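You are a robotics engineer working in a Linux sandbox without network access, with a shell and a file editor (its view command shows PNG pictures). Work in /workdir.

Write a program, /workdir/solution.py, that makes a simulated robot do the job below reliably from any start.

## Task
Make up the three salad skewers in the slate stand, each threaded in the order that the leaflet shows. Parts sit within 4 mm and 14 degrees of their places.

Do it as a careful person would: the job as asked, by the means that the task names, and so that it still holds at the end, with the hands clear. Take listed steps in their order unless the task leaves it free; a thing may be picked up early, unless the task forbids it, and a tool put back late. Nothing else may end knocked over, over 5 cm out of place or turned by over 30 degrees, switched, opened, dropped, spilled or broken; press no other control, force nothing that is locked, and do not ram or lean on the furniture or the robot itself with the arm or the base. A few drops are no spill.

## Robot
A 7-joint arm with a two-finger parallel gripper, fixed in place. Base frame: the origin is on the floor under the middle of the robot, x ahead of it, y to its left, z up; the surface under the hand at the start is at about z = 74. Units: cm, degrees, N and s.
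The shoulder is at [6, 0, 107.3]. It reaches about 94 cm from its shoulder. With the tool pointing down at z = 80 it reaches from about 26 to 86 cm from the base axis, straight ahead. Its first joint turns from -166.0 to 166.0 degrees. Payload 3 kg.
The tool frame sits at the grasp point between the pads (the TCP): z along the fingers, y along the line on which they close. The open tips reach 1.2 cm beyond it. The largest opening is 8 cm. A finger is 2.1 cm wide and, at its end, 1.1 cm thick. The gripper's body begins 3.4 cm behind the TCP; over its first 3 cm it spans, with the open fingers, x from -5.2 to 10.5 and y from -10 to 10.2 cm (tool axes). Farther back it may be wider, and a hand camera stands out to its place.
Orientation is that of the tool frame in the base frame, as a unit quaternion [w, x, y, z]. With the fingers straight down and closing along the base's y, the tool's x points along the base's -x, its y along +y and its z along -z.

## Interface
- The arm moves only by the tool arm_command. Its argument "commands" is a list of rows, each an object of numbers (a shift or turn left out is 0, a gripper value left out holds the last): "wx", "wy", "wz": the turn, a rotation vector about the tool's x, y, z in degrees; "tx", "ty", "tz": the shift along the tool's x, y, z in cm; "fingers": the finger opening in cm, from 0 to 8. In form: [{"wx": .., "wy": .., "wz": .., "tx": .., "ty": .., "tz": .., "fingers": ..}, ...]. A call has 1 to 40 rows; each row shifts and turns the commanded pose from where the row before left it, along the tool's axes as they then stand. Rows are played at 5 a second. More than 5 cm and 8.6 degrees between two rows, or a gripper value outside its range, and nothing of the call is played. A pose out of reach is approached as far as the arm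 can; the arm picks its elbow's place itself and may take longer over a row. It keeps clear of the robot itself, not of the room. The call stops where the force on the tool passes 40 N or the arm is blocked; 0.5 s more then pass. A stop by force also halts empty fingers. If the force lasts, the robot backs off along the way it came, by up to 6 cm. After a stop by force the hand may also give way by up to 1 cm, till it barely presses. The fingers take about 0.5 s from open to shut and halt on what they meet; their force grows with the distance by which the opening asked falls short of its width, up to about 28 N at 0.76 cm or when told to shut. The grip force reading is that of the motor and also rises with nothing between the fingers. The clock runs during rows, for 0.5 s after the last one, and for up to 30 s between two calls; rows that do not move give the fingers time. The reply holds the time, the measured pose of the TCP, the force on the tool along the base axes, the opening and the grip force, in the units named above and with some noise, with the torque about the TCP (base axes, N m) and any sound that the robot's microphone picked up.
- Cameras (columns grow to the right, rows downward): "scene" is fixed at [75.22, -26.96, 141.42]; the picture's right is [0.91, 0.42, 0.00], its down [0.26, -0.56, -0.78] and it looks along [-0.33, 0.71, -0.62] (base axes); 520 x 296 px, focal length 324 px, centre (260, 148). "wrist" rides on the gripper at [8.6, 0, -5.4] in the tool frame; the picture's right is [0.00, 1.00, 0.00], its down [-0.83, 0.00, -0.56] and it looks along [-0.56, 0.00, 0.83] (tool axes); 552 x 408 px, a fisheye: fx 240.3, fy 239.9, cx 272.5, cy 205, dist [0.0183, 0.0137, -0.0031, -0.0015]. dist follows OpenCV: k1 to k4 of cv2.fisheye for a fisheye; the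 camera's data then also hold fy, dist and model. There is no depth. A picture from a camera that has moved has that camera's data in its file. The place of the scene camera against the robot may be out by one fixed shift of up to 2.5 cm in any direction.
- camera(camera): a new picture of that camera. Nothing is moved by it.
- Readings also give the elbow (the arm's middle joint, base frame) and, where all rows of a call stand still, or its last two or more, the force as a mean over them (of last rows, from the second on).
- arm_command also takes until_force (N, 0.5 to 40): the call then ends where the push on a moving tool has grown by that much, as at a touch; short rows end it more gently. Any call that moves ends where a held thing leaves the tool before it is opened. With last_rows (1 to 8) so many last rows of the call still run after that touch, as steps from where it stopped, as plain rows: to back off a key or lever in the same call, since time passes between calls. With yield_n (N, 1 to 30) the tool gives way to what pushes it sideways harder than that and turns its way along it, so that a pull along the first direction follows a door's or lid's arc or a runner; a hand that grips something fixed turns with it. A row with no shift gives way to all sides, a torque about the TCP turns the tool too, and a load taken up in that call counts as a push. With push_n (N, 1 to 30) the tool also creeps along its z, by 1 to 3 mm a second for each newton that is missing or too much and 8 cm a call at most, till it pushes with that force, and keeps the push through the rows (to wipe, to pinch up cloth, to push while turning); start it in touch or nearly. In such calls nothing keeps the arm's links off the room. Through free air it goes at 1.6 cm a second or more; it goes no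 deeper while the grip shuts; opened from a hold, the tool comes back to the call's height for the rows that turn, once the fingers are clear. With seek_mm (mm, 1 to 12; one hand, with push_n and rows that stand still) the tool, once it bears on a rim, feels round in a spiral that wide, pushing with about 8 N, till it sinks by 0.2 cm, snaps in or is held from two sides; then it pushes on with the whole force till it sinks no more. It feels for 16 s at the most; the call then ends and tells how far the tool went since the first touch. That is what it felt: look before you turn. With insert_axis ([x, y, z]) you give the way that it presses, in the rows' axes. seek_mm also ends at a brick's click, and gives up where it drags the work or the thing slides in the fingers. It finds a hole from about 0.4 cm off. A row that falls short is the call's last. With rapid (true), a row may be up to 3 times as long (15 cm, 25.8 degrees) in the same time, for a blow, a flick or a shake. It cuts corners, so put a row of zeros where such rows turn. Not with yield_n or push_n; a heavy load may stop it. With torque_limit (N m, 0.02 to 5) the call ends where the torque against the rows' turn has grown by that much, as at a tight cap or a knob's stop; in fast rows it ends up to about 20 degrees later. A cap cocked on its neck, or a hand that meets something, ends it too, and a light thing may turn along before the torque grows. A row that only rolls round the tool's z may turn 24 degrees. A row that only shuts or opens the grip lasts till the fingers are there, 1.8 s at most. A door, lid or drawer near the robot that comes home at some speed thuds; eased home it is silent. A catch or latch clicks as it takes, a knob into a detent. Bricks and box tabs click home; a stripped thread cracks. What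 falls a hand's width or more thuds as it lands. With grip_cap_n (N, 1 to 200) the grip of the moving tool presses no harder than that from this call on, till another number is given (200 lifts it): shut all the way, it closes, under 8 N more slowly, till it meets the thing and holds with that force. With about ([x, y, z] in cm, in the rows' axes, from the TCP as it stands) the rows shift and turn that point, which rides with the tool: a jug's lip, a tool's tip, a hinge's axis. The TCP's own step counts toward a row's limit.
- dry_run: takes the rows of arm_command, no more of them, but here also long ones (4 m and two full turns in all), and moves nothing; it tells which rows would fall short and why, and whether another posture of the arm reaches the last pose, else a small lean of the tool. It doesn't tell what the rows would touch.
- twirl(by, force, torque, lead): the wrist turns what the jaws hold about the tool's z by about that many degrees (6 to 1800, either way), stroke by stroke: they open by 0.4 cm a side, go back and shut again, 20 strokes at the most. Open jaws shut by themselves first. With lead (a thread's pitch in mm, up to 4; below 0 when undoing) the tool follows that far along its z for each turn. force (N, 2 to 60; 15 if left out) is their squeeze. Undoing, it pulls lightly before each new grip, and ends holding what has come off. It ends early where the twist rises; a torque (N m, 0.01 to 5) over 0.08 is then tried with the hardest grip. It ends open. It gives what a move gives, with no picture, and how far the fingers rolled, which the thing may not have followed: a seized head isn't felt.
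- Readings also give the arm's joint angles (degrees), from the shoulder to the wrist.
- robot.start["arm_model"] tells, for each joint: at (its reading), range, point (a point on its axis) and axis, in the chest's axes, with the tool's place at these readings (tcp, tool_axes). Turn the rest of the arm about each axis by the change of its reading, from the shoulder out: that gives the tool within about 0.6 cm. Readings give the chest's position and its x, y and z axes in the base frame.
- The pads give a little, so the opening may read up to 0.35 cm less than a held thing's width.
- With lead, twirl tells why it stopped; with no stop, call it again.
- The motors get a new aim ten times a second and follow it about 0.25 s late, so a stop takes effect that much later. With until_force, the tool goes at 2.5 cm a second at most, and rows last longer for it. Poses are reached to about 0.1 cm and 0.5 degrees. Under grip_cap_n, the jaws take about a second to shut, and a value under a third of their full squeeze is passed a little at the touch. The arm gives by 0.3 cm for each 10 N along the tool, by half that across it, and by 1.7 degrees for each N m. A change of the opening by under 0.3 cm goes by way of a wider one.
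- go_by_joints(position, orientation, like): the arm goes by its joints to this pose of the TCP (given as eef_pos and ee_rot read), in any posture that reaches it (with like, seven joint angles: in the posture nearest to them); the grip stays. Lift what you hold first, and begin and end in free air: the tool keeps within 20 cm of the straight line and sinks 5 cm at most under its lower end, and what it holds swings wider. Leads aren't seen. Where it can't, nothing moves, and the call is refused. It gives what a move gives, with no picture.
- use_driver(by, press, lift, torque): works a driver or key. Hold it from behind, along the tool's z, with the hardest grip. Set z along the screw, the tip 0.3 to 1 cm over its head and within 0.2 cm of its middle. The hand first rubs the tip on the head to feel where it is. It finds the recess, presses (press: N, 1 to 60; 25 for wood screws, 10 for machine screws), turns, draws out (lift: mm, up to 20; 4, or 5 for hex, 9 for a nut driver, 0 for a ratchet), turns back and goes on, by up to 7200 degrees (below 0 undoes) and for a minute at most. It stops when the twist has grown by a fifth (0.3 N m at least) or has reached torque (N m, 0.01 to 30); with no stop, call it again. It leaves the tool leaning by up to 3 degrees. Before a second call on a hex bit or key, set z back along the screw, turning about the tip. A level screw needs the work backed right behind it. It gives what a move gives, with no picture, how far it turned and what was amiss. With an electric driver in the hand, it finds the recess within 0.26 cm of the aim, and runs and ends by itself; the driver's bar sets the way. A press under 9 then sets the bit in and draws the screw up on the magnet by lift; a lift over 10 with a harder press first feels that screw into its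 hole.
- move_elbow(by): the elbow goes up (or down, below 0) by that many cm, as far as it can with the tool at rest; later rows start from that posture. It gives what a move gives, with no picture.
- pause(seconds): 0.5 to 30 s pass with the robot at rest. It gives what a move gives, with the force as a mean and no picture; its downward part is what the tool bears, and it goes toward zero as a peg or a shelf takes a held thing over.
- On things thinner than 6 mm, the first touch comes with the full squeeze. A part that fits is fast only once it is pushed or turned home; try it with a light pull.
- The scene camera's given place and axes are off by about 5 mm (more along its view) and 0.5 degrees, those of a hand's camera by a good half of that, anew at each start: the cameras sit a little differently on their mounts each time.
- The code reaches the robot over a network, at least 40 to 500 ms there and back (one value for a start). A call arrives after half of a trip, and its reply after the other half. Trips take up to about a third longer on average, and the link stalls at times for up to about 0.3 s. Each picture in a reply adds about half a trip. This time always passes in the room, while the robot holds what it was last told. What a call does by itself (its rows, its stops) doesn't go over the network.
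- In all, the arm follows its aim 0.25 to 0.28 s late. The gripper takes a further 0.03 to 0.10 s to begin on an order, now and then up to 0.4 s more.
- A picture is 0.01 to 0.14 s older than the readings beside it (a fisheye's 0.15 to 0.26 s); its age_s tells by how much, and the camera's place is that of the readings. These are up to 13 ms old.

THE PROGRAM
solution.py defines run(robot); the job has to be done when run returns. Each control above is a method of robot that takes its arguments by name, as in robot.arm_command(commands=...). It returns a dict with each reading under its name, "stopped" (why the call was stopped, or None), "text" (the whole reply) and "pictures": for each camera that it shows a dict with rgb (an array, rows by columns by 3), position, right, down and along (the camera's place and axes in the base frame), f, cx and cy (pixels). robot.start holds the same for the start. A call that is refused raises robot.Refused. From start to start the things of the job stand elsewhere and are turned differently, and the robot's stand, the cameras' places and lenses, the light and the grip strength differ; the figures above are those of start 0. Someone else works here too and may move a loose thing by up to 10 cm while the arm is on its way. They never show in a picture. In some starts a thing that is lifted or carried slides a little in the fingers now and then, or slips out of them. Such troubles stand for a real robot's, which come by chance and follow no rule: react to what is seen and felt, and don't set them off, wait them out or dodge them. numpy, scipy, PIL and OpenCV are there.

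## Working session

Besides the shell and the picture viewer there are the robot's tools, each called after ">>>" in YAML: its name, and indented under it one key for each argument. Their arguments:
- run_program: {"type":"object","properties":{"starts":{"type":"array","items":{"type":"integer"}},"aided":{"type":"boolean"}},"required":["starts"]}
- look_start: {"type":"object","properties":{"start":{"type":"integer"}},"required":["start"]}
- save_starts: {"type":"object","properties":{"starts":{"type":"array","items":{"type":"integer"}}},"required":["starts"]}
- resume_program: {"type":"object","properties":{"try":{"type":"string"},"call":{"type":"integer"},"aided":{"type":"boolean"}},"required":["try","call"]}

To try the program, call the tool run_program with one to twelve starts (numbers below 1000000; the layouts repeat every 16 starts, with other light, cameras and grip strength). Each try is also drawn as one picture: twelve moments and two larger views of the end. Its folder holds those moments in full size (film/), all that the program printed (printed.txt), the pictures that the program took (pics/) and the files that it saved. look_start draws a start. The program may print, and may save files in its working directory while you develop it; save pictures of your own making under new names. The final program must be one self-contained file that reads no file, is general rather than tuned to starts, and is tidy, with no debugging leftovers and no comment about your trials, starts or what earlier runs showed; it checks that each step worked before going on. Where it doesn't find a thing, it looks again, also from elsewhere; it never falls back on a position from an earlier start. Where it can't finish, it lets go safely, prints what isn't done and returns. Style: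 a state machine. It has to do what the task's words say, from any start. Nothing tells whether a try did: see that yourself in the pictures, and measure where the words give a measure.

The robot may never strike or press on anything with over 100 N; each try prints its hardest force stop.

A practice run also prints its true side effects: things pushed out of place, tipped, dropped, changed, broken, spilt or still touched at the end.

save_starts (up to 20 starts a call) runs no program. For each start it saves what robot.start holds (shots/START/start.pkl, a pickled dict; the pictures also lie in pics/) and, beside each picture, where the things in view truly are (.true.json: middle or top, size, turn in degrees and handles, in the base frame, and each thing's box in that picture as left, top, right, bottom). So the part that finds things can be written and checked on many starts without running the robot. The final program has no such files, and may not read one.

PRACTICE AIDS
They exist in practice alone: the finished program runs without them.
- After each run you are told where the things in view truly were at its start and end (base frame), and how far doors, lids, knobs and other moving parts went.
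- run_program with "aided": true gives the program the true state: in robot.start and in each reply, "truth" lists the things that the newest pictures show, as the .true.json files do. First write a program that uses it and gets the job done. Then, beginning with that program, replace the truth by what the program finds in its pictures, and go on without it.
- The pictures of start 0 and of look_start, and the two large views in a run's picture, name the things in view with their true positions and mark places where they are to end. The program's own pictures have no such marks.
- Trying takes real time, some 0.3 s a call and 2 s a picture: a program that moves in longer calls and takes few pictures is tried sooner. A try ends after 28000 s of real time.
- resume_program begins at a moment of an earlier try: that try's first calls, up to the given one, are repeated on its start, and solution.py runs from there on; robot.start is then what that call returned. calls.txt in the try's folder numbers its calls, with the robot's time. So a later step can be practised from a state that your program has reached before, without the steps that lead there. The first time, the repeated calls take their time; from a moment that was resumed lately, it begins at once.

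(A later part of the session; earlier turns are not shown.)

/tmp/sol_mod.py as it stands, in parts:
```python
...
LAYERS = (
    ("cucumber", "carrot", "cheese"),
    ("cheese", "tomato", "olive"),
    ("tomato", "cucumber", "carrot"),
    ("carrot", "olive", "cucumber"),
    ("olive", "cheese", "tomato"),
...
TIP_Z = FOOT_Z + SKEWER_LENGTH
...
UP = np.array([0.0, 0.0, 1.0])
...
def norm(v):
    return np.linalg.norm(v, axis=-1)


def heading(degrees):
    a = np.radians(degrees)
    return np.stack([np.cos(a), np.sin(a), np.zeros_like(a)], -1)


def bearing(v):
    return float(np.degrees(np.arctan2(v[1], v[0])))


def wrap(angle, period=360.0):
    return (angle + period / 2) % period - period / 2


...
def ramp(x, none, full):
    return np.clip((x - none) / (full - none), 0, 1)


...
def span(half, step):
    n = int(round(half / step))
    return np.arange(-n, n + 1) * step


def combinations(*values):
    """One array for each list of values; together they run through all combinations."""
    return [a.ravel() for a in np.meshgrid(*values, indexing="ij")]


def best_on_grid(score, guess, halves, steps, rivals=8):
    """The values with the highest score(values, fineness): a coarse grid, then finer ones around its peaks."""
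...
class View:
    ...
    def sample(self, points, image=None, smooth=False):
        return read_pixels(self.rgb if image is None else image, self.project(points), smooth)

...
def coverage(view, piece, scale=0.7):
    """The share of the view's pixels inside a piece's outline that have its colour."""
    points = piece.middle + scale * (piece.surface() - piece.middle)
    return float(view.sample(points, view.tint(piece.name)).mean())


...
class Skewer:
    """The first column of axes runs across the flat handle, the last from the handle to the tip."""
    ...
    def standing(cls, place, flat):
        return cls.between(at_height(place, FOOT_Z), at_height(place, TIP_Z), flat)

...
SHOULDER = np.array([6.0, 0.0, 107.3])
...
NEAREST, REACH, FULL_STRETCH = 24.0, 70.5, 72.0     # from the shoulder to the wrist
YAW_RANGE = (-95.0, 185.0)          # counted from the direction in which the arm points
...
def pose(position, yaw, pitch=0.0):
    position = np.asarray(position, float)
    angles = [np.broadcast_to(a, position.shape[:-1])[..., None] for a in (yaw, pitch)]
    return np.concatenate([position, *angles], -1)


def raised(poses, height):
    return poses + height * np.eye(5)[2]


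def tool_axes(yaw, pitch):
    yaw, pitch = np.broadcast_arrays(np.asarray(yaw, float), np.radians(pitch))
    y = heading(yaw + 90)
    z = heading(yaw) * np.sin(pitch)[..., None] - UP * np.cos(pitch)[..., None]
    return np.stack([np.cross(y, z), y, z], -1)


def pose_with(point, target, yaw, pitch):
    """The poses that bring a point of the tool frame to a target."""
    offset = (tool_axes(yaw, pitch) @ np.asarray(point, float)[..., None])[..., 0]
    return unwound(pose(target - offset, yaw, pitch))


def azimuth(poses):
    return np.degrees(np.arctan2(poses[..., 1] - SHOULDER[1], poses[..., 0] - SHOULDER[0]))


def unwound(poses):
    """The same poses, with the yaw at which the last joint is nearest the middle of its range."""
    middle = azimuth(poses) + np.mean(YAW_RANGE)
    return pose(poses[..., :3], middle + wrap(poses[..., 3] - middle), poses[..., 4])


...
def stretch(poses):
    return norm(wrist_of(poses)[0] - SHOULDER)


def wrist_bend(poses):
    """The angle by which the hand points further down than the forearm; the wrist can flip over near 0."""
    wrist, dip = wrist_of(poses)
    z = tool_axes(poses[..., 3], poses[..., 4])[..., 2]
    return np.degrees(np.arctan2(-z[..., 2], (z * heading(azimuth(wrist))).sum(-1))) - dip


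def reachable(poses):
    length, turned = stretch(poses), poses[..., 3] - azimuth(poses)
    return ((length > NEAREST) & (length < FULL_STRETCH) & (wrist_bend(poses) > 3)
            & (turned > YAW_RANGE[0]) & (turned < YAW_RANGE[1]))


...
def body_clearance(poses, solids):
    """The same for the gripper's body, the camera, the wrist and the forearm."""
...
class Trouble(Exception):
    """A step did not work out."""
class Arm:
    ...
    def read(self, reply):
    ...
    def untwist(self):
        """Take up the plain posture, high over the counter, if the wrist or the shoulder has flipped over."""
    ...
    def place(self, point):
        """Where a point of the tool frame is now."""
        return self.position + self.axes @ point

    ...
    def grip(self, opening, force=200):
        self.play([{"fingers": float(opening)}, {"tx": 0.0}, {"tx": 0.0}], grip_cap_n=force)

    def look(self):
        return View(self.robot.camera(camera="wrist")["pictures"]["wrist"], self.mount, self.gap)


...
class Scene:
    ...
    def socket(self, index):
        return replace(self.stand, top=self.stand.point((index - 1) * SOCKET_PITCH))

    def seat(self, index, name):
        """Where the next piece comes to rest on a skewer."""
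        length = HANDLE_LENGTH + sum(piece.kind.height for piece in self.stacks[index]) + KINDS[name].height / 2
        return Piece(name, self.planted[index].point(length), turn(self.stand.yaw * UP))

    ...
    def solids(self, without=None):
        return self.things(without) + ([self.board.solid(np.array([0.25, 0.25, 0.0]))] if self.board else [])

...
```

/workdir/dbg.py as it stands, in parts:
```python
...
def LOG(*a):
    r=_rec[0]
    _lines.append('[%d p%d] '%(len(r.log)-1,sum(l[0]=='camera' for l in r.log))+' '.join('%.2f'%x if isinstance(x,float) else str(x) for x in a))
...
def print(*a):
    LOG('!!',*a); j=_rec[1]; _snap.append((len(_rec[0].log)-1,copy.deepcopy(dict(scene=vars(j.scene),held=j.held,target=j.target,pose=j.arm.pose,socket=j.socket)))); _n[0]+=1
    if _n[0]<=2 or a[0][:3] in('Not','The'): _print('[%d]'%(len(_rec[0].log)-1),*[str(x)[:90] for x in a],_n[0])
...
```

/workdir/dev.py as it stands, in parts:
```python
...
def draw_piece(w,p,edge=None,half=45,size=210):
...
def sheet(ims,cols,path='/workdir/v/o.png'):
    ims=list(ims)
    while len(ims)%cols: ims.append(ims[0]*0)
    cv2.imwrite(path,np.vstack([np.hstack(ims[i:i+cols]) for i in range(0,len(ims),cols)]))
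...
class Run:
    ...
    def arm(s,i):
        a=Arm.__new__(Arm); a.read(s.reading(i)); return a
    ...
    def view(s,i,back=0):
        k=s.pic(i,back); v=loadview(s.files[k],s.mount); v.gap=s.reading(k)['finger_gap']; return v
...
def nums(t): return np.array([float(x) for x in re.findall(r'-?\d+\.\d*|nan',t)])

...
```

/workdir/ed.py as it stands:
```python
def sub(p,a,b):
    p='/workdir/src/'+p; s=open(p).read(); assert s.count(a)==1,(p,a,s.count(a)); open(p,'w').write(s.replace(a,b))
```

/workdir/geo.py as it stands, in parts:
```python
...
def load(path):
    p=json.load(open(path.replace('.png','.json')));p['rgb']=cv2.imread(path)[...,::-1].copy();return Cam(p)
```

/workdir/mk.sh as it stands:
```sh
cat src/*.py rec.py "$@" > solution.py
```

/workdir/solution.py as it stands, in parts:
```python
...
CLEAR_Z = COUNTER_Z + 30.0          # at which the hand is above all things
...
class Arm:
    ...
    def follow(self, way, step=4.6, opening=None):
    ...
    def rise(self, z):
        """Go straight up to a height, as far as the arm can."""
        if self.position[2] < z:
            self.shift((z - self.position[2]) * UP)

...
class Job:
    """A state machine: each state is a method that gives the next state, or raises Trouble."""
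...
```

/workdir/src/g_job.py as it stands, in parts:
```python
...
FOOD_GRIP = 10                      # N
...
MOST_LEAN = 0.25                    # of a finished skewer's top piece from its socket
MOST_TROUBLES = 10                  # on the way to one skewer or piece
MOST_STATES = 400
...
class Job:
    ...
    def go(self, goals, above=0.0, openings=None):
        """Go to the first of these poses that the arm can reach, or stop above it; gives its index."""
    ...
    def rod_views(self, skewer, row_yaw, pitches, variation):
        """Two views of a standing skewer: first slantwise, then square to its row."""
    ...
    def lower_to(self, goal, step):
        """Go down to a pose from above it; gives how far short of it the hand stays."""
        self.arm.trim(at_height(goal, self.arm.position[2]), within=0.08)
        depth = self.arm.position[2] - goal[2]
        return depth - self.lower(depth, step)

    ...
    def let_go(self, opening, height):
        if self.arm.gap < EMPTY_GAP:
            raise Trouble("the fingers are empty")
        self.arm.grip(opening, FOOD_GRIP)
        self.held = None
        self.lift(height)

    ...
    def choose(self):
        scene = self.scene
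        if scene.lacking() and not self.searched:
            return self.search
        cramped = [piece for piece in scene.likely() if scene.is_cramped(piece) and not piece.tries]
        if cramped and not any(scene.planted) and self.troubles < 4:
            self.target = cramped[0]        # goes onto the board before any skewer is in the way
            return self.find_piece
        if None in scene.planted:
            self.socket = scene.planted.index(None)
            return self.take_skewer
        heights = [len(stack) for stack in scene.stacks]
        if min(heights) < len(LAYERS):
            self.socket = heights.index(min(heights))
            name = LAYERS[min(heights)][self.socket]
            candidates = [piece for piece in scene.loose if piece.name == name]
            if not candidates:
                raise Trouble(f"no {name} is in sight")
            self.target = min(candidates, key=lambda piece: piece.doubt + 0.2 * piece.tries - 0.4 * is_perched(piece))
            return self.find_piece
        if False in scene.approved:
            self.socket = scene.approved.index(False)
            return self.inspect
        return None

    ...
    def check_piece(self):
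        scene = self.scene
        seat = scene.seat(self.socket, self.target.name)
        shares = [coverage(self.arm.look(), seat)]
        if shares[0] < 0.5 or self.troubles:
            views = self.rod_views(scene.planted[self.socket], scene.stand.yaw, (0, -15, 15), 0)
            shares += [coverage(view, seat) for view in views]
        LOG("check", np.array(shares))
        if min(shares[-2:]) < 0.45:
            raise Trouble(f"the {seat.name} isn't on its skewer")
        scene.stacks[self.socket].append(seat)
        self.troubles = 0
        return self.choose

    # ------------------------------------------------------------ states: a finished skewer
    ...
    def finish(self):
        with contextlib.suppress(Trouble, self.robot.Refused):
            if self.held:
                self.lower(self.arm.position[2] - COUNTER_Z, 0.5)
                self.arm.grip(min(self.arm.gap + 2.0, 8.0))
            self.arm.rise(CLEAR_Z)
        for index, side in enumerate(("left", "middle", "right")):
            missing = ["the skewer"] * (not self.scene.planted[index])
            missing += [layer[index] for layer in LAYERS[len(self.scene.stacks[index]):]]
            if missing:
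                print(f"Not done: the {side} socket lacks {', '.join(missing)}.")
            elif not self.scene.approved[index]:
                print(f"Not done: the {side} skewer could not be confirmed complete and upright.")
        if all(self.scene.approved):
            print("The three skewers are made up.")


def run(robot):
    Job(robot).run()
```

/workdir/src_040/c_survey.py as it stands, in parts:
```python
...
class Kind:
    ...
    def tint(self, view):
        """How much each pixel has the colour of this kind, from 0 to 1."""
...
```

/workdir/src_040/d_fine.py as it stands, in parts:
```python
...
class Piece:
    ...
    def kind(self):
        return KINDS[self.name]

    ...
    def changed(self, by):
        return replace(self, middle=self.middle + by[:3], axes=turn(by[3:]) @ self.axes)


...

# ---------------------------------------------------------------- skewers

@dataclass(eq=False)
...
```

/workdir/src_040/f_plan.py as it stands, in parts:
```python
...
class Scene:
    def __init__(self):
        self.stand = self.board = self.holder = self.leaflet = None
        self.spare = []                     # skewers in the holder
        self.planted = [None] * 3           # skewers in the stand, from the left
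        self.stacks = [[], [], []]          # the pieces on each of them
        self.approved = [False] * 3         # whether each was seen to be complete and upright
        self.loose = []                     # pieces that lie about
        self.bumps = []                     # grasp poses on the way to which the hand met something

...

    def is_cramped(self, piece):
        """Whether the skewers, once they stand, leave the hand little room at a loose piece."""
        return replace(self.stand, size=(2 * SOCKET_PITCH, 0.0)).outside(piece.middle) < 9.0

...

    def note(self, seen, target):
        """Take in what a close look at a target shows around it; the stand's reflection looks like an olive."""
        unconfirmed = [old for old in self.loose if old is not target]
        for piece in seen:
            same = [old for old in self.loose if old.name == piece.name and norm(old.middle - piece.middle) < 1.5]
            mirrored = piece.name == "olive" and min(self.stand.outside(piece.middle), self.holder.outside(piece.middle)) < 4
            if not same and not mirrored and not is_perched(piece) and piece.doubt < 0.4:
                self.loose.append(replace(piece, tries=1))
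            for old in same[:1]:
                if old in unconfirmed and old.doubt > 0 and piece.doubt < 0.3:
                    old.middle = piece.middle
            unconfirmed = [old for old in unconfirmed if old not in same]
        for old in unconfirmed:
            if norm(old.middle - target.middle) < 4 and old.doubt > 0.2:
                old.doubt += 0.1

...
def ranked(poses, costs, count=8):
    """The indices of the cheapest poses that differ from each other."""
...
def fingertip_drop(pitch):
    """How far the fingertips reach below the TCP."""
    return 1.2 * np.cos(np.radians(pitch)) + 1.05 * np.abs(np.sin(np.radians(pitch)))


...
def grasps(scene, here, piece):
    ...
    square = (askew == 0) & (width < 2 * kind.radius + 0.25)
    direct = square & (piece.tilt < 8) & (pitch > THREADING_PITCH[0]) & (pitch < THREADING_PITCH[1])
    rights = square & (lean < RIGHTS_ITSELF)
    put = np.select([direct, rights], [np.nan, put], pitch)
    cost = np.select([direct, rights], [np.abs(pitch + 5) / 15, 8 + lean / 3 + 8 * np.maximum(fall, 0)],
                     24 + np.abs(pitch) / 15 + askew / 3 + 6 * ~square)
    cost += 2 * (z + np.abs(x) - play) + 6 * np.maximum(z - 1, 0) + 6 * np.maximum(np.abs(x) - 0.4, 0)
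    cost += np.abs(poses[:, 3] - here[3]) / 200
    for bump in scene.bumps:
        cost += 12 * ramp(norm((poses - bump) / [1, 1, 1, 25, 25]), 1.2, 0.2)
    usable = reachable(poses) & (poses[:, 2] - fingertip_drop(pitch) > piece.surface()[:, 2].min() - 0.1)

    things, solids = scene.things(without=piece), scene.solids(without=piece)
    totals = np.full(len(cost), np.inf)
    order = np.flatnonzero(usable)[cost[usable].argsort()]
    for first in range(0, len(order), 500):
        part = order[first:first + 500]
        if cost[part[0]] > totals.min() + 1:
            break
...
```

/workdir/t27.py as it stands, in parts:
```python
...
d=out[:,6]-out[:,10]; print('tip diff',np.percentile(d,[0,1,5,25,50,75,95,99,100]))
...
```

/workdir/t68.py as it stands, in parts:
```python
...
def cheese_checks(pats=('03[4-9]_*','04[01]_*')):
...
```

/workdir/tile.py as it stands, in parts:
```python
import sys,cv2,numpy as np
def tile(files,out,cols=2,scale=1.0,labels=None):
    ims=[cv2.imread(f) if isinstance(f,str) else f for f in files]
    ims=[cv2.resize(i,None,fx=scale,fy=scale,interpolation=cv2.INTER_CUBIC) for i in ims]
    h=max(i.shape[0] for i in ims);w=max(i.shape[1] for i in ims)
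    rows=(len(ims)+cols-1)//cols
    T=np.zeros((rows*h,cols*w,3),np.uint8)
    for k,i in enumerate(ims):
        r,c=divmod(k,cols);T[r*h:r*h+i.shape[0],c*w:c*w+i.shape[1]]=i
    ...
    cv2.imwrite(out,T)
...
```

```bash
cd /workdir; cat > t69.py <<'E'
from dev import *
out=pickle.load(open('/tmp/tw.pkl','rb'))
out.sort(key=lambda o:-abs(o[3][2]))
sheet([o[5] for o in out[:12]]+[o[5] for o in sorted(out,key=lambda o:o[4])[:12]],12)
for o in out[:10]+out[60:68]:
    R=Run(o[0]); i=o[1]
    j=max(k for k in range(i) if R.L[k][0]=='arm_command' and 'fingers' in R.L[k][1]['commands'][0] and 'grip_cap_n' in R.L[k][1])
    a=R.arm(j-1); sc=Scene(); sc.stand=R.stand; top=sc.socket(o[2]).top
    rod=[nums(t) for k,t in R.lines if t.startswith('rod') and k<=i][-1]
    held=rod[3:6]+rod[6:9]
    off=(a.place(held)-top)
    print(o[0][5:],o[2],'tw %.0f'%o[3][2],'F',np.array(R.L[j-1][2]['wrist_force'])@a.axes,'gap',R.L[j-1][2]['finger_gap'],R.L[j-1][2]['grip_force'],R.L[j][2]['finger_gap'],'pitch %.0f'%a.pose[4],'yaw %.1f'%wrap(a.pose[3]-R.stand.yaw,90),'held',held,'off',(off-rod[:3]*[1,1,0])@tool_axes(a.pose[3],0.),'dt %.1f'%(R.L[j][2]['clock']-R.L[j-1][2]['clock']))
E
python t69.py; cat t61.py | head -40
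```

```text
041_start457 0 tw 24 F [-0.32 -0.    0.37] gap 1.96 6.8 3.98 pitch -5 yaw -0.3 held [-0.03  0.11  0.59] off [-0.01  0.08 -9.96] dt 1.7
041_start478 2 tw 14 F [-0.2  -0.69  1.19] gap 1.94 10.9 3.94 pitch -5 yaw -0.1 held [-0.09  0.    0.68] off [ 0.08  0.   -9.83] dt 1.6
034_start114 2 tw -11 F [ 0.3  -0.14 -0.28] gap 1.96 8.7 3.97 pitch -4 yaw 0.1 held [-0.03  0.01  0.46] off [ 0.07 -0.03 -9.86] dt 1.4
039_start412 1 tw -7 F [0.81 0.43 0.47] gap 1.95 10.4 3.92 pitch -5 yaw 0.4 held [-0.07  0.13  0.34] off [  0.08  -0.01 -10.24] dt 1.5
040_start430 1 tw 5 F [0.18 0.1  0.22] gap 1.94 8.7 3.92 pitch -5 yaw 0.0 held [-0.1  -0.02  0.79] off [  0.05   0.01 -10.03] dt 1.5
040_start431 2 tw 4 F [0.58 0.49 0.66] gap 1.93 10.1 3.97 pitch -5 yaw 0.1 held [-0.01 -0.13  0.38] off [ -0.04   0.02 -10.26] dt 1.5
035_start409 0 tw 4 F [-0.11  0.78  0.39] gap 1.93 8.5 3.93 pitch -5 yaw -0.0 held [-0.03 -0.05  0.69] off [ 0.01  0.01 -9.65] dt 1.6
040_start444 2 tw -4 F [0.06 0.07 0.11] gap 1.96 7.4 3.97 pitch -5 yaw -0.1 held [ 0.05 -0.05  0.53] off [ 0.03 -0.02 -9.82] dt 1.4
034_start273 0 tw 3 F [-0.53  0.42 -0.44] gap 1.95 8.8 3.94 pitch -5 yaw 0.0 held [ 0.03 -0.01  0.58] off [ -0.02   0.05 -10.02] dt 1.6
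039_start416 1 tw -3 F [ 0.13 -0.42  0.11] gap 1.96 8.8 3.94 pitch -5 yaw -0.0 held [0.05 0.04 0.68] off [  0.01  -0.02 -10.05] dt 1.4
034_start270 1 tw 1 F [-1.24  1.09  0.39] gap 1.91 12.8 3.89 pitch -5 yaw 0.2 held [-0.17 -0.07  0.72] off [  0.01   0.04 -11.43] dt 1.2
034_start273 1 tw 1 F [ 0.21 -0.21 -0.3 ] gap 1.96 8.0 3.93 pitch 0 yaw -0.0 held [-0.1   0.01  1.64] off [ -0.06  -0.07 -10.01] dt 1.4
034_start294 0 tw 1 F [0.7  0.21 0.87] gap 1.96 8.5 3.91 pitch -5 yaw 0.1 held [ 0.01 -0.04  0.88] off [-0.08 -0.02 -9.57] dt 1.6
034_start316 0 tw 1 F [-0.48 -0.22 -0.14] gap 1.97 6.0 3.94 pitch -5 yaw 0.2 held [-0.    0.01  0.5 ] off [-0.01 -0.07 -9.71] dt 1.5
034_start316 1 tw 1 F [ 0.19  0.   -0.16] gap 1.94 8.7 3.93 pitch -15 yaw 0.1 held [0.49 0.03 1.95] off [  0.22   0.07 -10.11] dt 1.5
035_start235 2 tw 1 F [-0.48 -0.21 -0.24] gap 1.94 7.3 3.94 pitch -5 yaw 0.0 held [-0.1   0.04  0.6 ] off [  0.04  -0.02 -10.02] dt 1.5
035_start235 0 tw 1 F [-0.39  0.63  0.37] gap 1.96 7.5 3.96 pitch -5 yaw 0.4 held [-0.14  0.01  0.46] off [ 0.02  0.03 -9.96] dt 1.4
035_start403 0 tw -1 F [ 0.74 -0.43 -0.34] gap 1.94 8.7 3.94 pitch -5 yaw -0.1 held [-0.07 -0.09  0.46] off [-0.01 -0.04 -9.83] dt 1.4
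# all real piece places (from logs) x random kind / yaw / pose noise
from dev import *
from t52 import full
import multiprocessing as mp,time
def places(s):
    sc=pickle.load(open(f'lay/true{s}.pkl','rb'))
    for d in sorted(glob.glob('runs/019_*')+glob.glob('runs/025_*')):
        if int(d.split('start')[1])%16!=s: continue
        puts=[]
        for l in open(d+'/dbg.txt'):
            w=l.split('] ',1)[1] if l.startswith('[') else ''
            if w.startswith('put'): puts.append(nums(w)[:3])
            if w.startswith('piece'):
                x=nums(w); c=x[:3]
                if len(sc.loose)<15 and not any(norm(p.middle-c)<1.5 for p in sc.loose) and not any(norm((q-c)[:2])<3 for q in puts):
                    sc.loose.append(Piece(w.split()[1],c,turn([x[3],0,0])))
    return sc
def one(s):
    sc=places(s); pickle.dump(sc,open(f'lay/all{s}.pkl','wb')); rng=np.random.default_rng(s); out=[]; T=0
    L0=sc.leaflet
    for p in list(sc.loose):
        r=norm(p.middle[:2]-[6,0])
        if not(r>76 or L0.distance(p.middle)<9 or sc.stand.outside(p.middle)<7 or sc.holder.outside(p.middle)<8 or p.tilt>8): continue
        f=copy.copy(sc); f.planted=[None]*3; f.stacks=[[],[],[]]; f.spare=[Skewer.standing(sc.holder.point(k*HOLDER_PITCH),sc.holder.along) for k in(-1,0,1)]
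        if not sc.is_cramped(p): full(f)
        f.leaflet=replace(L0,middle=L0.middle-0.3*L0.axes[:,1]); res=''
        floor=p.surface()[:,2].min()
        for q in [p]+[Piece(n,at_height(p.middle,floor+KINDS[n].height/2),turn(rng.uniform(0,90)*UP)) for n in('cheese','cheese','olive','cucumber') if r>80 or L0.distance(p.middle)<7]:
            f.loose=[x for x in sc.loose if x is not p]+[q]; t=time.time(); G=grasps(f,pose([40,40,95],45,0),q); T=max(T,time.time()-t)
            room=G and body_clearance(G[0].pose[None],f.solids(q))[0]
            res+=' NONE' if not G else ' ok' if room>.3 and G[0].square and np.isnan(G[0].put_pitch) else ' [p%.0f put%.0f %.2f%s]'%(G[0].pose[4],G[0].put_pitch,room,'' if G[0].square else ' askew')
        if res.replace(' ok','') and (p.tilt<8 or 'NONE' in res or 'askew' in res): out.append('%s r%.0f leaf %.1f t%d:%s'%(p.name[:3],r,L0.distance(p.middle),p.tilt,res))
    return '%d n=%d %.1fs '%(s,len(sc.loose),T)+'\n      '.join(out)
if __name__=='__main__':
    with mp.Pool(2) as P:
        for r in P.imap(one,range(16)): print(r,flush=True)
```

View /workdir/v/o.png

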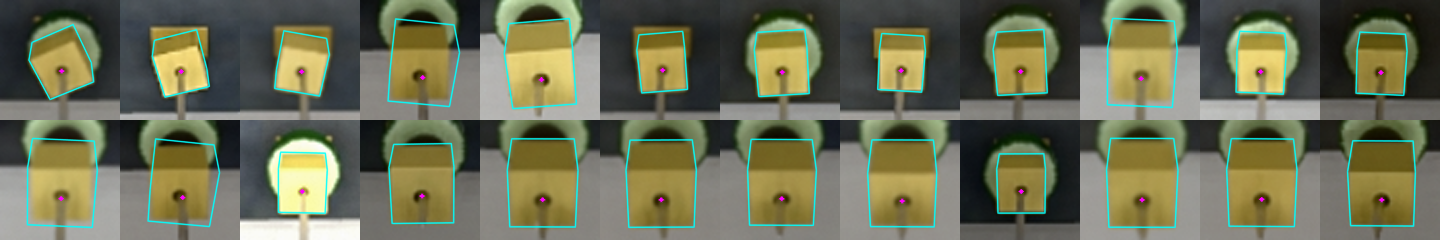

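```bash
cd /workdir; cat t52.py | head -14; cat > t70.py <<'E'
from dev import *
def upto(sc,so):
    sc.spare=[]; sc.planted=[Skewer.standing(sc.socket(k).top,sc.stand.along) for k in range(3)]; sc.stacks=[[],[],[]]
    for l in LAYERS:
        for k in range(3):
            sc.stacks[k].append(sc.seat(k,l[k]))
            if k==so and l[k]=='cheese': return sc.stacks[k][-1]
if __name__=='__main__':
  for s in range(16):
    for so in (2,0):
        sc=pickle.load(open(f'lay/all{s}.pkl','rb')); cube=upto(sc,so)
        yaw,pitch,short,high=combinations(sc.stand.yaw+np.arange(0,360,90.),np.arange(-90,71,2.5),np.arange(0,1.81,.2),(0,.4,.8))
        ahead=heading(yaw)*np.sign(pitch)[:,None]
        poses=unwound(pose(cube.middle-short[:,None]*ahead+high[:,None]*UP,yaw,pitch))
        room=body_clearance(poses,sc.solids())
        ok=reachable(poses)&(room>0.1)
        txt=''
        for y in range(4):
          for sg in (-1,1):
            m=ok&(np.round((yaw-sc.stand.yaw)/90)==y)&(np.sign(pitch)==sg)
            if m.any():
                i=np.flatnonzero(m)[np.lexsort((-room[m],short[m]))[0]]
                txt+='  y%d p%.0f..%.0f sh%.1f(p%.0f h%.1f r%.2f)'%(90*y,pitch[m].min(),pitch[m].max(),short[i],pitch[i],high[i],room[i])
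        print(s,so,'r%.0f rel%.0f'%(norm((cube.middle-SHOULDER)[:2]),wrap(sc.stand.yaw-azimuth(cube.middle))),txt)
E
python t70.py
```

```text
# true layouts -> /tmp/true{s}.pkl ; grasps with a full stand
from dev import *
S.LOG=lambda *a:None
NAMES={'cucumber':'cucumber','carrot':'carrot','cheese':'cheese','tomato':'tomato','olive':'olive'}
def full(sc):
    sc.spare=[]; sc.planted=[Skewer.standing(sc.socket(k).top,sc.stand.along) for k in range(3)]; sc.stacks=[[],[],[]]
    for L in LAYERS:
        for k in range(3): sc.stacks[k].append(sc.seat(k,L[k]))
def layout(s):
    sc=pickle.load(open(f'/tmp/scene{s}.pkl','rb')); out=[]
    ds=[d for d in sorted(glob.glob('runs/0*_start*')) if int(d.split('start')[1])%16==s and os.path.exists(d+'/log.pkl') and int(d[5:8])>=9]
    for d in ds:
        for n,k,rep in pickle.load(open(d+'/log.pkl','rb'))[:170]:
            for t in rep.get('truth') or []:
0 2 r57 rel-101   y90 p-60..-58 sh1.4(p-60 h0.8 r0.17)  y180 p38..52 sh0.2(p52 h0.8 r0.23)  y270 p38..58 sh0.4(p50 h0.4 r0.16)
0 0 r62 rel-116   y180 p-82..-52 sh0.0(p-72 h0.8 r1.29)  y270 p38..52 sh0.2(p52 h0.0 r0.23)
1 2 r62 rel-115   y180 p38..52 sh0.2(p52 h0.8 r0.23)  y270 p38..50 sh0.4(p50 h0.8 r0.16)
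1 0 r70 rel-127 
2 2 r53 rel-108   y90 p-75..-58 sh0.0(p-72 h0.8 r0.59)  y180 p38..52 sh0.2(p52 h0.8 r0.23)  y270 p38..45 sh1.0(p45 h0.8 r0.21)
2 0 r60 rel-123   y90 p-60..-52 sh0.6(p-60 h0.8 r0.25)  y180 p-85..-52 sh0.0(p-72 h0.8 r1.27)  y270 p38..62 sh0.0(p62 h0.8 r0.92)
3 2 r60 rel-111   y180 p38..52 sh0.2(p52 h0.8 r0.23)  y270 p38..58 sh0.0(p58 h0.8 r0.55)
3 0 r67 rel-124   y180 p-55..-52 sh1.2(p-55 h0.8 r0.16)  y270 p38..38 sh1.8(p38 h0.8 r0.17)
4 2 r53 rel-119   y90 p-82..-58 sh0.0(p-72 h0.8 r0.65)  y270 p38..55 sh0.2(p52 h0.8 r0.23)
4 0 r62 rel-132   y90 p-60..-52 sh0.6(p-60 h0.8 r0.25)  y180 p-65..-52 sh0.0(p-65 h0.8 r0.33)  y270 p38..62 sh0.0(p62 h0.8 r1.06)
5 2 r55 rel-113   y90 p-72..-58 sh0.0(p-72 h0.8 r0.62)  y180 p38..52 sh0.2(p52 h0.8 r0.23)  y270 p38..55 sh0.4(p50 h0.8 r0.16)
5 0 r63 rel-126   y180 p-70..-52 sh0.0(p-70 h0.8 r1.01)  y270 p38..55 sh0.0(p55 h0.0 r0.30)
6 2 r53 rel-120   y90 p-82..-58 sh0.0(p-72 h0.8 r0.59)  y270 p38..45 sh1.0(p45 h0.8 r0.21)
6 0 r62 rel-133   y90 p-60..-52 sh0.6(p-60 h0.8 r0.25)  y180 p-65..-52 sh0.0(p-65 h0.8 r0.33)  y270 p38..62 sh0.0(p62 h0.8 r1.06)
7 2 r48 rel-125   y90 p-70..-58 sh0.0(p-70 h0.8 r0.19)  y270 p38..60 sh0.0(p58 h0.8 r0.55)
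7 0 r58 rel-138   y90 p-68..-52 sh0.0(p-68 h0.8 r0.67)  y180 p-78..-52 sh0.0(p-72 h0.8 r1.31)  y270 p38..68 sh0.0(p62 h0.8 r1.06)
8 2 r52 rel-102   y90 p-78..-58 sh0.0(p-72 h0.8 r0.61)  y180 p38..52 sh0.2(p52 h0.8 r0.23)  y270 p38..60 sh0.0(p58 h0.8 r0.55)
8 0 r58 rel-118   y90 p-68..-52 sh0.0(p-68 h0.8 r0.67)  y180 p-82..-52 sh0.0(p-72 h0.8 r1.10)  y270 p38..68 sh0.0(p62 h0.8 r1.06)
9 2 r57 rel-101   y90 p-60..-58 sh1.4(p-60 h0.8 r0.17)  y180 p38..52 sh0.2(p52 h0.8 r0.23)  y270 p38..60 sh0.0(p55 h0.8 r0.30)
9 0 r62 rel-116   y180 p-85..-52 sh0.0(p-72 h0.8 r1.28)  y270 p38..52 sh0.2(p52 h0.0 r0.23)
10 2 r58 rel-106   y180 p38..60 sh0.0(p58 h0.8 r0.35)  y270 p38..60 sh0.0(p58 h0.8 r0.55)
10 0 r64 rel-120   y180 p-72..-52 sh0.0(p-72 h0.8 r1.35)  y270 p38..45 sh1.0(p45 h0.0 r0.21)
11 2 r63 rel-105   y180 p38..52 sh0.2(p52 h0.8 r0.23)  y270 p38..45 sh1.0(p45 h0.0 r0.21)
11 0 r69 rel-118   y180 p-52..-52 sh1.6(p-52 h0.8 r0.20)
12 2 r52 rel-102   y90 p-78..-58 sh0.0(p-72 h0.8 r0.66)  y180 p38..52 sh0.2(p52 h0.8 r0.23)  y270 p38..60 sh0.0(p58 h0.8 r0.55)
12 0 r58 rel-118   y90 p-68..-52 sh0.0(p-68 h0.8 r0.67)  y180 p-85..-52 sh0.0(p-72 h0.8 r1.35)  y270 p38..68 sh0.0(p62 h0.8 r1.06)
13 2 r53 rel-108   y90 p-75..-58 sh0.0(p-72 h0.8 r0.62)  y180 p38..52 sh0.2(p52 h0.8 r0.23)  y270 p38..60 sh0.0(p58 h0.8 r0.55)
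13 0 r60 rel-123   y90 p-60..-52 sh0.6(p-60 h0.8 r0.25)  y180 p-82..-52 sh0.0(p-72 h0.8 r1.31)  y270 p38..60 sh0.0(p58 h0.8 r0.55)
14 2 r56 rel-119   y90 p-72..-58 sh0.0(p-72 h0.8 r0.61)  y180 p38..40 sh1.6(p40 h0.4 r0.25)  y270 p38..60 sh0.0(p58 h0.8 r0.55)
14 0 r65 rel-131   y180 p-52..-52 sh1.6(p-52 h0.8 r0.20)  y270 p38..50 sh0.4(p50 h0.0 r0.16)
15 2 r46 rel-117   y90 p-88..-58 sh0.0(p-72 h0.8 r0.64)  y270 p38..60 sh0.0(p58 h0.8 r0.55)
15 0 r55 rel-132   y90 p-85..-52 sh0.0(p-75 h0.8 r1.35)  y180 p-88..-52 sh0.0(p-72 h0.8 r1.34)  y270 p38..68 sh0.0(p62 h0.8 r1.06)
```

```bash
cd /workdir; cp -r src src_041; cat inject.py | head -50; python - <<'E'
from ed import sub
sub('d_fine.py','''# ---------------------------------------------------------------- skewers
''','''def measure_cube(view, seat):
    """A threaded cube, from the four edges of its top face in a view from above."""
    def score(values, _):
        normals = heading(bearing(seat.axes[:, 0]) + values[:, 3:] + np.arange(0, 360, 90.0))[:, None]
        tops = seat.middle + values[:, None, None, :3] + seat.kind.height / 2 * UP
        edges = tops + seat.kind.radius * normals + span(0.8, 0.1)[:, None, None] * np.cross(UP, normals)
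        step = norm(view.sample(edges - 0.09 * normals) - view.sample(edges + 0.09 * normals))
        return (np.tanh(step / 40) * (0.3 + 0.7 * view.sample(edges - 0.15 * normals, view.tint(seat.name)))).mean((1, 2))

    best, _ = best_on_grid(score, (0, 0, 0, 0), (0.4, 0.4, 0, 45), (0.08, 0.08, 1, 5), rivals=3)
    return seat.changed(np.r_[best[:3], 0, 0, best[3]])


# ---------------------------------------------------------------- skewers
''')
E
sed -n 1,40p src/c_survey.py | grep -n -A12 KINDS
```

```text
# drops one or two held pieces, mostly over the stand; ends the job soon after the recovery
_plain=Recorder.__getattr__; _rng=np.random.default_rng(); _count=[0]; _at=[int(_rng.integers(1,14))]; _done=[]
def _injecting(s,name):
    call=_plain(s,name)
    if name!='arm_command': return call
    def wrapped(**k):
        job=_rec[1]; rows=k['commands']
        if isinstance(job.held,Piece) and list(k)==['commands'] and len(rows)>3 and job.arm.gap>1 and all(job.scene.planted) and job.scene.stand.outside(job.arm.position)<0:
            _count[0]+=1
            if _count[0] in _at:
                j=int(_rng.integers(1,len(rows)-1)); rows=[dict(r) for r in rows[:j+1]]; rows[-1]['fingers']=job.arm.gap+0.8
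                call(commands=rows+[{'tx':0.}]*3); rep=dict(call(commands=[{'fingers':0.}]+[{'tx':0.}]*5))
                LOG('INJECT',job.held.name,np.array(rep['eef_pos'])); rep['stopped']='injected slip'; _done.append(job.held.name); return rep
        return call(**k)
    return wrapped
Recorder.__getattr__=_injecting
```

```bash
cd /workdir; python - <<'E'
from ed import sub
sub('d_fine.py','''        tops = seat.middle + values[:, None, None, :3] + seat.kind.height / 2 * UP
        edges = tops + seat.kind.radius * normals + span(0.8, 0.1)[:, None, None] * np.cross(UP, normals)
        step = norm(view.sample(edges - 0.09 * normals) - view.sample(edges + 0.09 * normals))
        return (np.tanh(step / 40) * (0.3 + 0.7 * view.sample(edges - 0.15 * normals, view.tint(seat.name)))).mean((1, 2))

    best, _ = best_on_grid(score, (0, 0, 0, 0), (0.4, 0.4, 0, 45), (0.08, 0.08, 1, 5), rivals=3)
''','''        tops = seat.middle + values[:, None, None, :3] + seat.kind.height / 2 * UP
        edges = tops + seat.kind.radius * normals + span(0.8, 0.1)[:, None, None] * np.cross(UP, normals)
        inner, outer = (np.log(view.sample(edges + out * normals) + 25) for out in (-0.09, 0.09))
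        tint = view.sample(edges - 0.15 * normals, view.tint(seat.name))
        return (np.tanh(norm(inner - outer) / 0.3) * (0.3 + 0.7 * tint)).mean((1, 2))

    best, _ = best_on_grid(score, (0, 0, 0, 0), (0.4, 0.4, 0, 45), (0.08, 0.08, 0.2, 5), rivals=3)
''')
E
cat > t71.py <<'E'
from dev import *
from t68 import cheese_checks
import time
out=[]
for R,i,so,v,seat in cheese_checks():
    t=time.time(); p=measure_cube(v,seat); t=time.time()-t
    out.append((so,wrap(bearing(p.axes[:,0])-R.stand.yaw,90),p.middle-seat.middle,t,draw_piece(v,p,half=30,size=120),R.d))
for so in range(3):
    a=np.array([o[1] for o in out if o[0]==so]); print(so,len(a),np.sort(a).round(0)[[0,1,2,3,-4,-3,-2,-1]]); d=np.array([o[2] for o in out if o[0]==so]); print(d.mean(0),d.std(0),np.abs(d).max(0))
print(max(o[3] for o in out))
out.sort(key=lambda o:-abs(o[1])); sheet([o[4] for o in out[:12]],12)
E
python t71.py
```

```text
0 52 [-3. -3. -2. -2.  2.  3.  5. 24.]
[-0.08 -0.06  0.15] [0.08 0.06 0.12] [0.21 0.19 0.27]
1 51 [-2. -1. -1. -1.  1.  1.  3.  3.]
[-0.04 -0.03 -0.11] [0.1  0.11 0.06] [0.47 0.51 0.27]
2 52 [-11.  -3.  -3.  -2.   1.   2.   4.  14.]
[-0.08 -0.08  0.18] [0.07 0.05 0.12] [0.23 0.17 0.27]
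1.0162036418914795
```

```bash
cd /workdir; python - <<'E'
from ed import sub
s=open('src/d_fine.py').read()
a=s.index('def measure_cube'); b=s.index('# ---------------------------------------------------------------- skewers')
s=s[:a]+'''def measure_cube(view, seat):
    """A threaded cube, from the four edges of its top face in a view from above."""
    def score(values, _):
        normals = heading(bearing(seat.axes[:, 0]) + values[:, 2:] + np.arange(0, 360, 90.0))[:, None]
        tops = seat.middle + np.insert(values[:, None, None, :2], 2, seat.kind.height / 2, -1)
        edges = tops + seat.kind.radius * normals + span(0.8, 0.1)[:, None, None] * np.cross(UP, normals)
        inner, outer = (np.log(view.sample(edges + out * normals) + 25) for out in (-0.09, 0.09))
        tint = view.sample(edges - 0.15 * normals, view.tint(seat.name))
        return (np.tanh(norm(inner - outer) / 0.3) * (0.3 + 0.7 * tint)).mean((1, 2))

    (x, y, twist), _ = best_on_grid(score, (0, 0, 0), (0.4, 0.4, 45), (0.08, 0.08, 5), rivals=3)
    return seat.changed(np.array([x, y, 0, 0, 0, twist]))


'''+s[b:]
open('src/d_fine.py','w').write(s)
E
python t71.py
```

```text
0 52 [-3. -3. -3. -2.  1.  2.  5. 24.]
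[-0.03 -0.02  0.  ] [0.06 0.06 0.  ] [0.19 0.13 0.  ]
1 51 [-7. -2. -1. -1.  1.  1.  3.  3.]
[-0.09 -0.07  0.  ] [0.1  0.11 0.  ] [0.51 0.51 0.  ]
2 52 [-11.  -3.  -3.  -2.   1.   2.   4.  14.]
[-0.03 -0.03  0.  ] [0.06 0.05 0.  ] [0.16 0.12 0.  ]
0.2637972831726074
```

```bash
cd /workdir; python - <<'E'
from ed import sub
sub('f_plan.py','''    def is_cramped(self, piece):''','''    def twist(self, piece):
        """By how much a threaded piece is turned from square to the stand."""
        return abs(wrap(bearing(piece.axes[:, 0]) - self.stand.yaw, 90))

    def is_cramped(self, piece):''')
sub('f_plan.py','''    for bump in scene.bumps:
        cost += 12 * ramp(norm((poses - bump) / [1, 1, 1, 25, 25]), 1.2, 0.2)
    usable''','''    cost += scene.shyness(poses)
    usable''')
sub('f_plan.py','''    def note(self, seen, target):''','''    def shyness(self, poses):
        """The cost of poses for being like one on the way to which the hand met something."""
        return sum(12 * ramp(norm((poses - bump) / [1, 1, 1, 25, 25]), 1.2, 0.2) for bump in self.bumps)

    def note(self, seen, target):''')
sub('f_plan.py','''        self.bumps = []                     # grasp poses on the way to which the hand met something''','''        self.bumps = []                     # poses on the way to which the hand met something''')
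s=open('src/f_plan.py').read()
s+='''

def squaring_poses(scene, here, cube):
    """Poses, best first, in which the hand leans so far that it reaches past the rod to a threaded cube."""
    yaw, pitch, short = combinations(scene.stand.yaw + np.arange(0, 360, 90.0), np.arange(-80, 61, 2.5), span(0.5, 0.25) + 0.5)
    place = cube.middle - (short * np.sign(pitch))[:, None] * heading(yaw) + (fingertip_drop(pitch) - 0.7)[:, None] * UP
    poses = unwound(pose(place, yaw, pitch))
    room = np.min([body_clearance(raised(poses, height), scene.solids()) for height in range(10)], 0)
    length, turned = stretch(poses), poses[:, 3] - azimuth(poses)
    usable = (room > 0.1) & (length > NEAREST) & (length < REACH) & (turned > YAW_RANGE[0]) & (turned < YAW_RANGE[1])
    cost = 2 * short + 4 * ramp(room, 1.2, 0.1) + 4 * ramp(wrist_bend(poses), 10, 0) + np.abs(poses[:, 3] - here[3]) / 200
    return poses[ranked(poses, np.where(usable, cost + scene.shyness(poses), np.inf))]
'''
open('src/f_plan.py','w').write(s)
sub('g_job.py','''MOST_TROUBLES = 10 ''','''MOST_TWIST = 8.0                    # of a threaded cube from square to the stand
MOST_TROUBLES = 10 ''')
sub('g_job.py','''        heights = [len(stack) for stack in scene.stacks]
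''','''        askew = [bool(stack) and scene.twist(stack[-1]) > MOST_TWIST and stack[-1].tries < 4 for stack in scene.stacks]
        if any(askew):
            self.socket = askew.index(True)
            return self.square_cube
        heights = [len(stack) for stack in scene.stacks]
''')
sub('g_job.py','''        shares = [coverage(self.arm.look(), seat)]
        if shares[0] < 0.5 or self.troubles:
            views = self.rod_views(scene.planted[self.socket], scene.stand.yaw, (0, -15, 15), 0)
            shares += [coverage(view, seat) for view in views]
        LOG("check", np.array(shares))
        if min(shares[-2:]) < 0.45:
            raise Trouble(f"the {seat.name} isn't on its skewer")
        scene.stacks[self.socket].append(seat)
        self.troubles = 0
        return self.choose
''','''        views = [self.arm.look()]
        if coverage(views[0], seat) < 0.5 or self.troubles:
            views = list(self.rod_views(scene.planted[self.socket], scene.stand.yaw, (0, -15, 15), 0))
        LOG("check", np.array([coverage(view, seat) for view in views]))
        if min(coverage(view, seat) for view in views) < 0.45:
            raise Trouble(f"the {seat.name} isn't on its skewer")
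        scene.stacks[self.socket].append(measure_cube(views[-1], seat) if seat.kind.shape == "cube" else seat)
        LOG("twist", float(scene.twist(scene.stacks[self.socket][-1])))
        self.troubles = 0
        return self.choose

    def square_cube(self):
        """Pinch a cube that has spun on its way down the rod, so that the pads turn it square again."""
        arm, scene, stack = self.arm, self.scene, self.scene.stacks[self.socket]
        stack[-1].tries += 1
        poses, above = squaring_poses(scene, arm.pose, stack[-1]), TIP_Z + 2 - stack[-1].middle[2]
        goal = poses[self.go(poses, above, openings=[4.5] * len(poses))]
        LOG("square", goal, goal[:3] - stack[-1].middle, float(wrist_bend(goal)), arm.joints)
        if self.lower_to(goal, 0.4) > 0.3:
            scene.bumps.append(goal)
            raise Trouble("the hand met something beside the skewer")
        arm.grip(0.0, FOOD_GRIP / 2)
        LOG("pinched", arm.gap, arm.joints, arm.look() and "")
        self.let_go(4.5, above)
        arm.untwist()
        *_, view = self.rod_views(scene.planted[self.socket], scene.stand.yaw, (0, -15, 15), 0)
        stack[-1] = measure_cube(view, stack[-1])
        LOG("squared", float(scene.twist(stack[-1])))
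        return self.choose
''')
sub('g_job.py','''                print(f"Not done: the {side} skewer could not be confirmed complete and upright.")
        if all(self.scene.approved):
            print("The three skewers are made up.")
''','''                print(f"Not done: the {side} skewer could not be confirmed complete and upright.")
            elif max(map(self.scene.twist, self.scene.stacks[index])) > 1.5 * MOST_TWIST:
                print(f"Not done: the cheese on the {side} skewer isn't square to the stand.")
            else:
                print(f"The {side} skewer is made up.")
''')
E
cat > t72.py <<'E'
from dev import *
from t70 import upto
for s in range(16):
    for so in (2,0,1):
        sc=pickle.load(open(f'lay/all{s}.pkl','rb')); cube=upto(sc,so)
        if so==1: sc.loose=[]
        here=pose_with(np.zeros(3),sc.planted[so].tip+4*UP,sc.stand.yaw+270,0.)
        P=squaring_poses(sc,here,cube)
        print(s,so,'  '.join('y%.0f p%.0f sh%.2f r%.1f b%.0f'%((p[3]-sc.stand.yaw)%360,p[4],norm((p[:3]-cube.middle)[:2]),body_clearance(p[None],sc.solids())[0],wrist_bend(p)) for p in P[:(3 if so!=1 else 1)]))
E
python t72.py
```

```text
0 2 y270 p50 sh1.00 r0.8 b105  y180 p50 sh1.00 r0.7 b29  y270 p55 sh1.00 r0.2 b114
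0 0 y180 p-72 sh0.00 r1.2 b112  y180 p-68 sh0.50 r1.2 b106  y180 p-78 sh0.25 r0.7 b120
0 1 y270 p52 sh0.00 r1.2 b115
1 2 y180 p50 sh1.00 r0.7 b9  y270 p48 sh0.75 r0.2 b108  y270 p-72 sh0.75 r1.1 b-69
1 0 y270 p-72 sh0.00 r1.3 b-50  y270 p-78 sh0.50 r1.2 b-58  y270 p-68 sh0.50 r1.2 b-43
1 1 y180 p-20 sh0.00 r1.2 b63
2 2 y90 p-70 sh0.50 r0.8 b126  y180 p50 sh1.00 r0.7 b15  y90 p-65 sh1.00 r0.5 b119
2 0 y180 p-72 sh0.00 r1.2 b116  y180 p-68 sh0.50 r1.2 b110  y270 p55 sh0.75 r1.0 b113
2 1 y270 p52 sh0.00 r1.2 b107
3 2 y270 p52 sh0.50 r0.5 b112  y180 p52 sh0.25 r0.3 b13  y270 p48 sh1.00 r0.5 b104
3 0 y270 p-75 sh0.00 r1.3 b-59  y270 p-70 sh0.25 r1.3 b-52  y270 p-80 sh0.50 r1.1 b-67
3 1 y270 p48 sh0.00 r1.1 b112
4 2 y90 p-72 sh0.75 r1.2 b123  y270 p52 sh0.25 r0.3 b94  y90 p-68 sh1.00 r0.9 b116
4 0 y270 p55 sh0.75 r1.0 b111  y270 p50 sh1.00 r0.8 b103  y270 p-75 sh0.00 r1.2 b-58
4 1 y270 p52 sh0.00 r1.2 b103
5 2 y270 p50 sh1.00 r0.8 b98  y90 p-68 sh0.25 r0.2 b124  y180 p50 sh1.00 r0.7 b8
5 0 y180 p-65 sh0.00 r0.3 b116  y270 p-72 sh0.00 r1.3 b-59  y180 p-60 sh1.00 r0.6 b110
5 1 y270 p52 sh0.00 r1.2 b109
6 2 y90 p-72 sh0.75 r1.1 b122  y90 p-68 sh1.00 r0.9 b116  y90 p-78 sh0.50 r0.5 b129
6 0 y270 p55 sh0.75 r1.0 b111  y270 p50 sh1.00 r0.8 b103  y270 p-72 sh0.00 r1.3 b-54
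6 1 y270 p52 sh0.00 r1.2 b103
7 2 y270 p55 sh0.75 r1.0 b89  y270 p50 sh1.00 r0.8 b83  y270 p60 sh0.00 r0.2 b94
7 0 y180 p-70 sh0.25 r1.3 b123  y270 p60 sh0.50 r1.3 b104  y270 p55 sh1.00 r1.3 b98
7 1 y270 p52 sh0.00 r1.2 b94
8 2 y270 p58 sh0.00 r0.6 b105  y90 p-72 sh0.75 r1.1 b129  y270 p52 sh0.50 r0.5 b98
8 0 y270 p60 sh0.50 r1.3 b117  y180 p-70 sh0.25 r1.2 b104  y270 p55 sh1.00 r1.3 b110
8 1 y270 p52 sh0.00 r1.2 b105
9 2 y270 p52 sh1.00 r1.0 b109  y270 p58 sh0.00 r0.2 b115  y180 p50 sh1.00 r0.7 b29
9 0 y180 p-72 sh0.00 r1.2 b112  y180 p-68 sh0.50 r1.2 b106  y180 p-78 sh0.50 r0.9 b121
9 1 y270 p52 sh0.00 r1.2 b114
10 2 y270 p55 sh0.75 r1.0 b115  y180 p58 sh0.00 r0.4 b21  y270 p50 sh1.00 r0.8 b106
10 0 y180 p-65 sh0.50 r0.8 b113  y270 p-75 sh0.00 r1.2 b-64  y180 p-60 sh1.00 r0.6 b106
10 1 y270 p52 sh0.00 r1.2 b118
11 2 y180 p50 sh1.00 r0.7 b27  y270 p-72 sh0.75 r1.1 b-70  y180 p45 sh1.00 r0.2 b27
11 0 y270 p-72 sh0.00 r1.3 b-56  y270 p-78 sh0.25 r1.1 b-63  y270 p-68 sh0.50 r1.2 b-50
11 1 y180 p-20 sh0.00 r1.2 b58
12 2 y270 p55 sh0.75 r1.0 b103  y90 p-72 sh0.50 r1.0 b129  y270 p50 sh1.00 r0.8 b96
12 0 y180 p-72 sh0.00 r1.3 b106  y270 p60 sh0.50 r1.3 b117  y180 p-68 sh0.50 r1.2 b101
12 1 y270 p52 sh0.00 r1.2 b105
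13 2 y270 p55 sh0.75 r1.0 b103  y90 p-70 sh0.50 r0.8 b126  y270 p50 sh1.00 r0.8 b97
13 0 y180 p-72 sh0.00 r1.2 b116  y180 p-68 sh0.50 r1.2 b110  y270 p55 sh0.75 r1.0 b113
13 1 y270 p52 sh0.00 r1.2 b107
14 2 y270 p55 sh0.75 r1.0 b104  y270 p50 sh1.00 r0.8 b97  y270 p60 sh0.00 r0.2 b110
14 0 y270 p-72 sh0.00 r1.3 b-52  y270 p-78 sh0.50 r1.2 b-60  y270 p-68 sh0.50 r1.2 b-44
14 1 y270 p52 sh0.00 r1.2 b109
15 2 y270 p55 sh0.75 r1.0 b90  y90 p-72 sh0.75 r1.1 b111  y270 p50 sh1.00 r0.8 b84
15 0 y180 p-72 sh0.00 r1.2 b114  y90 p-75 sh0.00 r1.2 b122  y270 p60 sh0.50 r1.3 b103
15 1 y270 p52 sh0.00 r1.2 b94
```

```bash
cd /workdir; python - <<'E'
from ed import sub
sub('f_plan.py','''    cost = 2 * short + 4 * ramp(room, 1.2, 0.1) + 4 * ramp(wrist_bend(poses), 10, 0) + np.abs(poses[:, 3] - here[3]) / 200
''','''    cost = (2 * short + 4 * ramp(room, 1.2, 0.1) + np.abs(pitch) / 30 + np.maximum(10 - wrist_bend(poses), 0) / 8
            + np.abs(poses[:, 3] - here[3]) / 200)
''')
E
python t72.py | awk '$2!=1' | cut -c1-110 | awk '$1==1||$1==3||$1==5||$1==11||$1==14'
cat > inject2.py <<'E'


# releases cubes off-square; ends the job after the fourth piece
_rng=np.random.default_rng(); _let_go=Job.let_go; _choose=Job.choose
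def _twisting(self,opening,height):
    if isinstance(self.held,Piece) and self.held.name=='cheese' and self.arm.position[2]>84:
        a=float(_rng.uniform(14,45)*_rng.choice([-1,1])); arm=self.arm
        arm.follow([pose_with(self.held.middle,arm.place(self.held.middle),arm.pose[3]+a,arm.pose[4])]); LOG('INJECT',a)
        _let_go(self,opening,height); arm.follow([pose_with(self.held_at,arm.place(self.held_at),arm.pose[3]-a,arm.pose[4])]); return
    _let_go(self,opening,height)
Job.held_at=np.array([0.,0,4]); Job.let_go=_twisting
def _ending(self):
    s=_choose(self)
    return None if len(self.scene.stacks[0])==2 and s!=self.square_cube else s
Job.choose=_ending
Job.finish=lambda self:self.arm.rise(CLEAR_Z)
E
sh mk.sh dbg.py inject2.py; python -c "import ast;ast.parse(open('solution.py').read())"
```

```text
1 2 y180 p50 sh1.00 r0.7 b9  y270 p48 sh0.75 r0.2 b108  y180 p45 sh1.00 r0.2 b11
1 0 y90 p58 sh0.75 r1.3 b-29  y90 p52 sh1.00 r1.0 b-22  y270 p-70 sh0.25 r1.3 b-46
3 2 y270 p52 sh0.50 r0.5 b112  y180 p52 sh0.25 r0.3 b13  y270 p48 sh1.00 r0.5 b104
3 0 y90 p55 sh1.00 r1.3 b-31  y90 p60 sh0.50 r1.3 b-38  y90 p50 sh1.00 r0.8 b-25
5 2 y270 p50 sh1.00 r0.8 b98  y180 p50 sh1.00 r0.7 b8  y270 p45 sh1.00 r0.2 b91
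5 0 y180 p-62 sh0.75 r0.7 b114  y270 p48 sh1.00 r0.5 b106  y180 p-58 sh1.00 r0.3 b106
11 2 y180 p50 sh1.00 r0.7 b27  y180 p45 sh1.00 r0.2 b27  y90 p55 sh0.75 r1.0 b-48
11 0 y90 p60 sh0.50 r1.3 b-40  y90 p55 sh1.00 r1.3 b-33  y270 p-72 sh0.00 r1.3 b-56
14 2 y270 p55 sh0.75 r1.0 b104  y270 p50 sh1.00 r0.8 b97  y270 p60 sh0.00 r0.2 b110
14 0 y90 p55 sh1.00 r1.3 b-26  y90 p60 sh0.50 r1.3 b-33  y90 p50 sh1.00 r0.8 b-20
```

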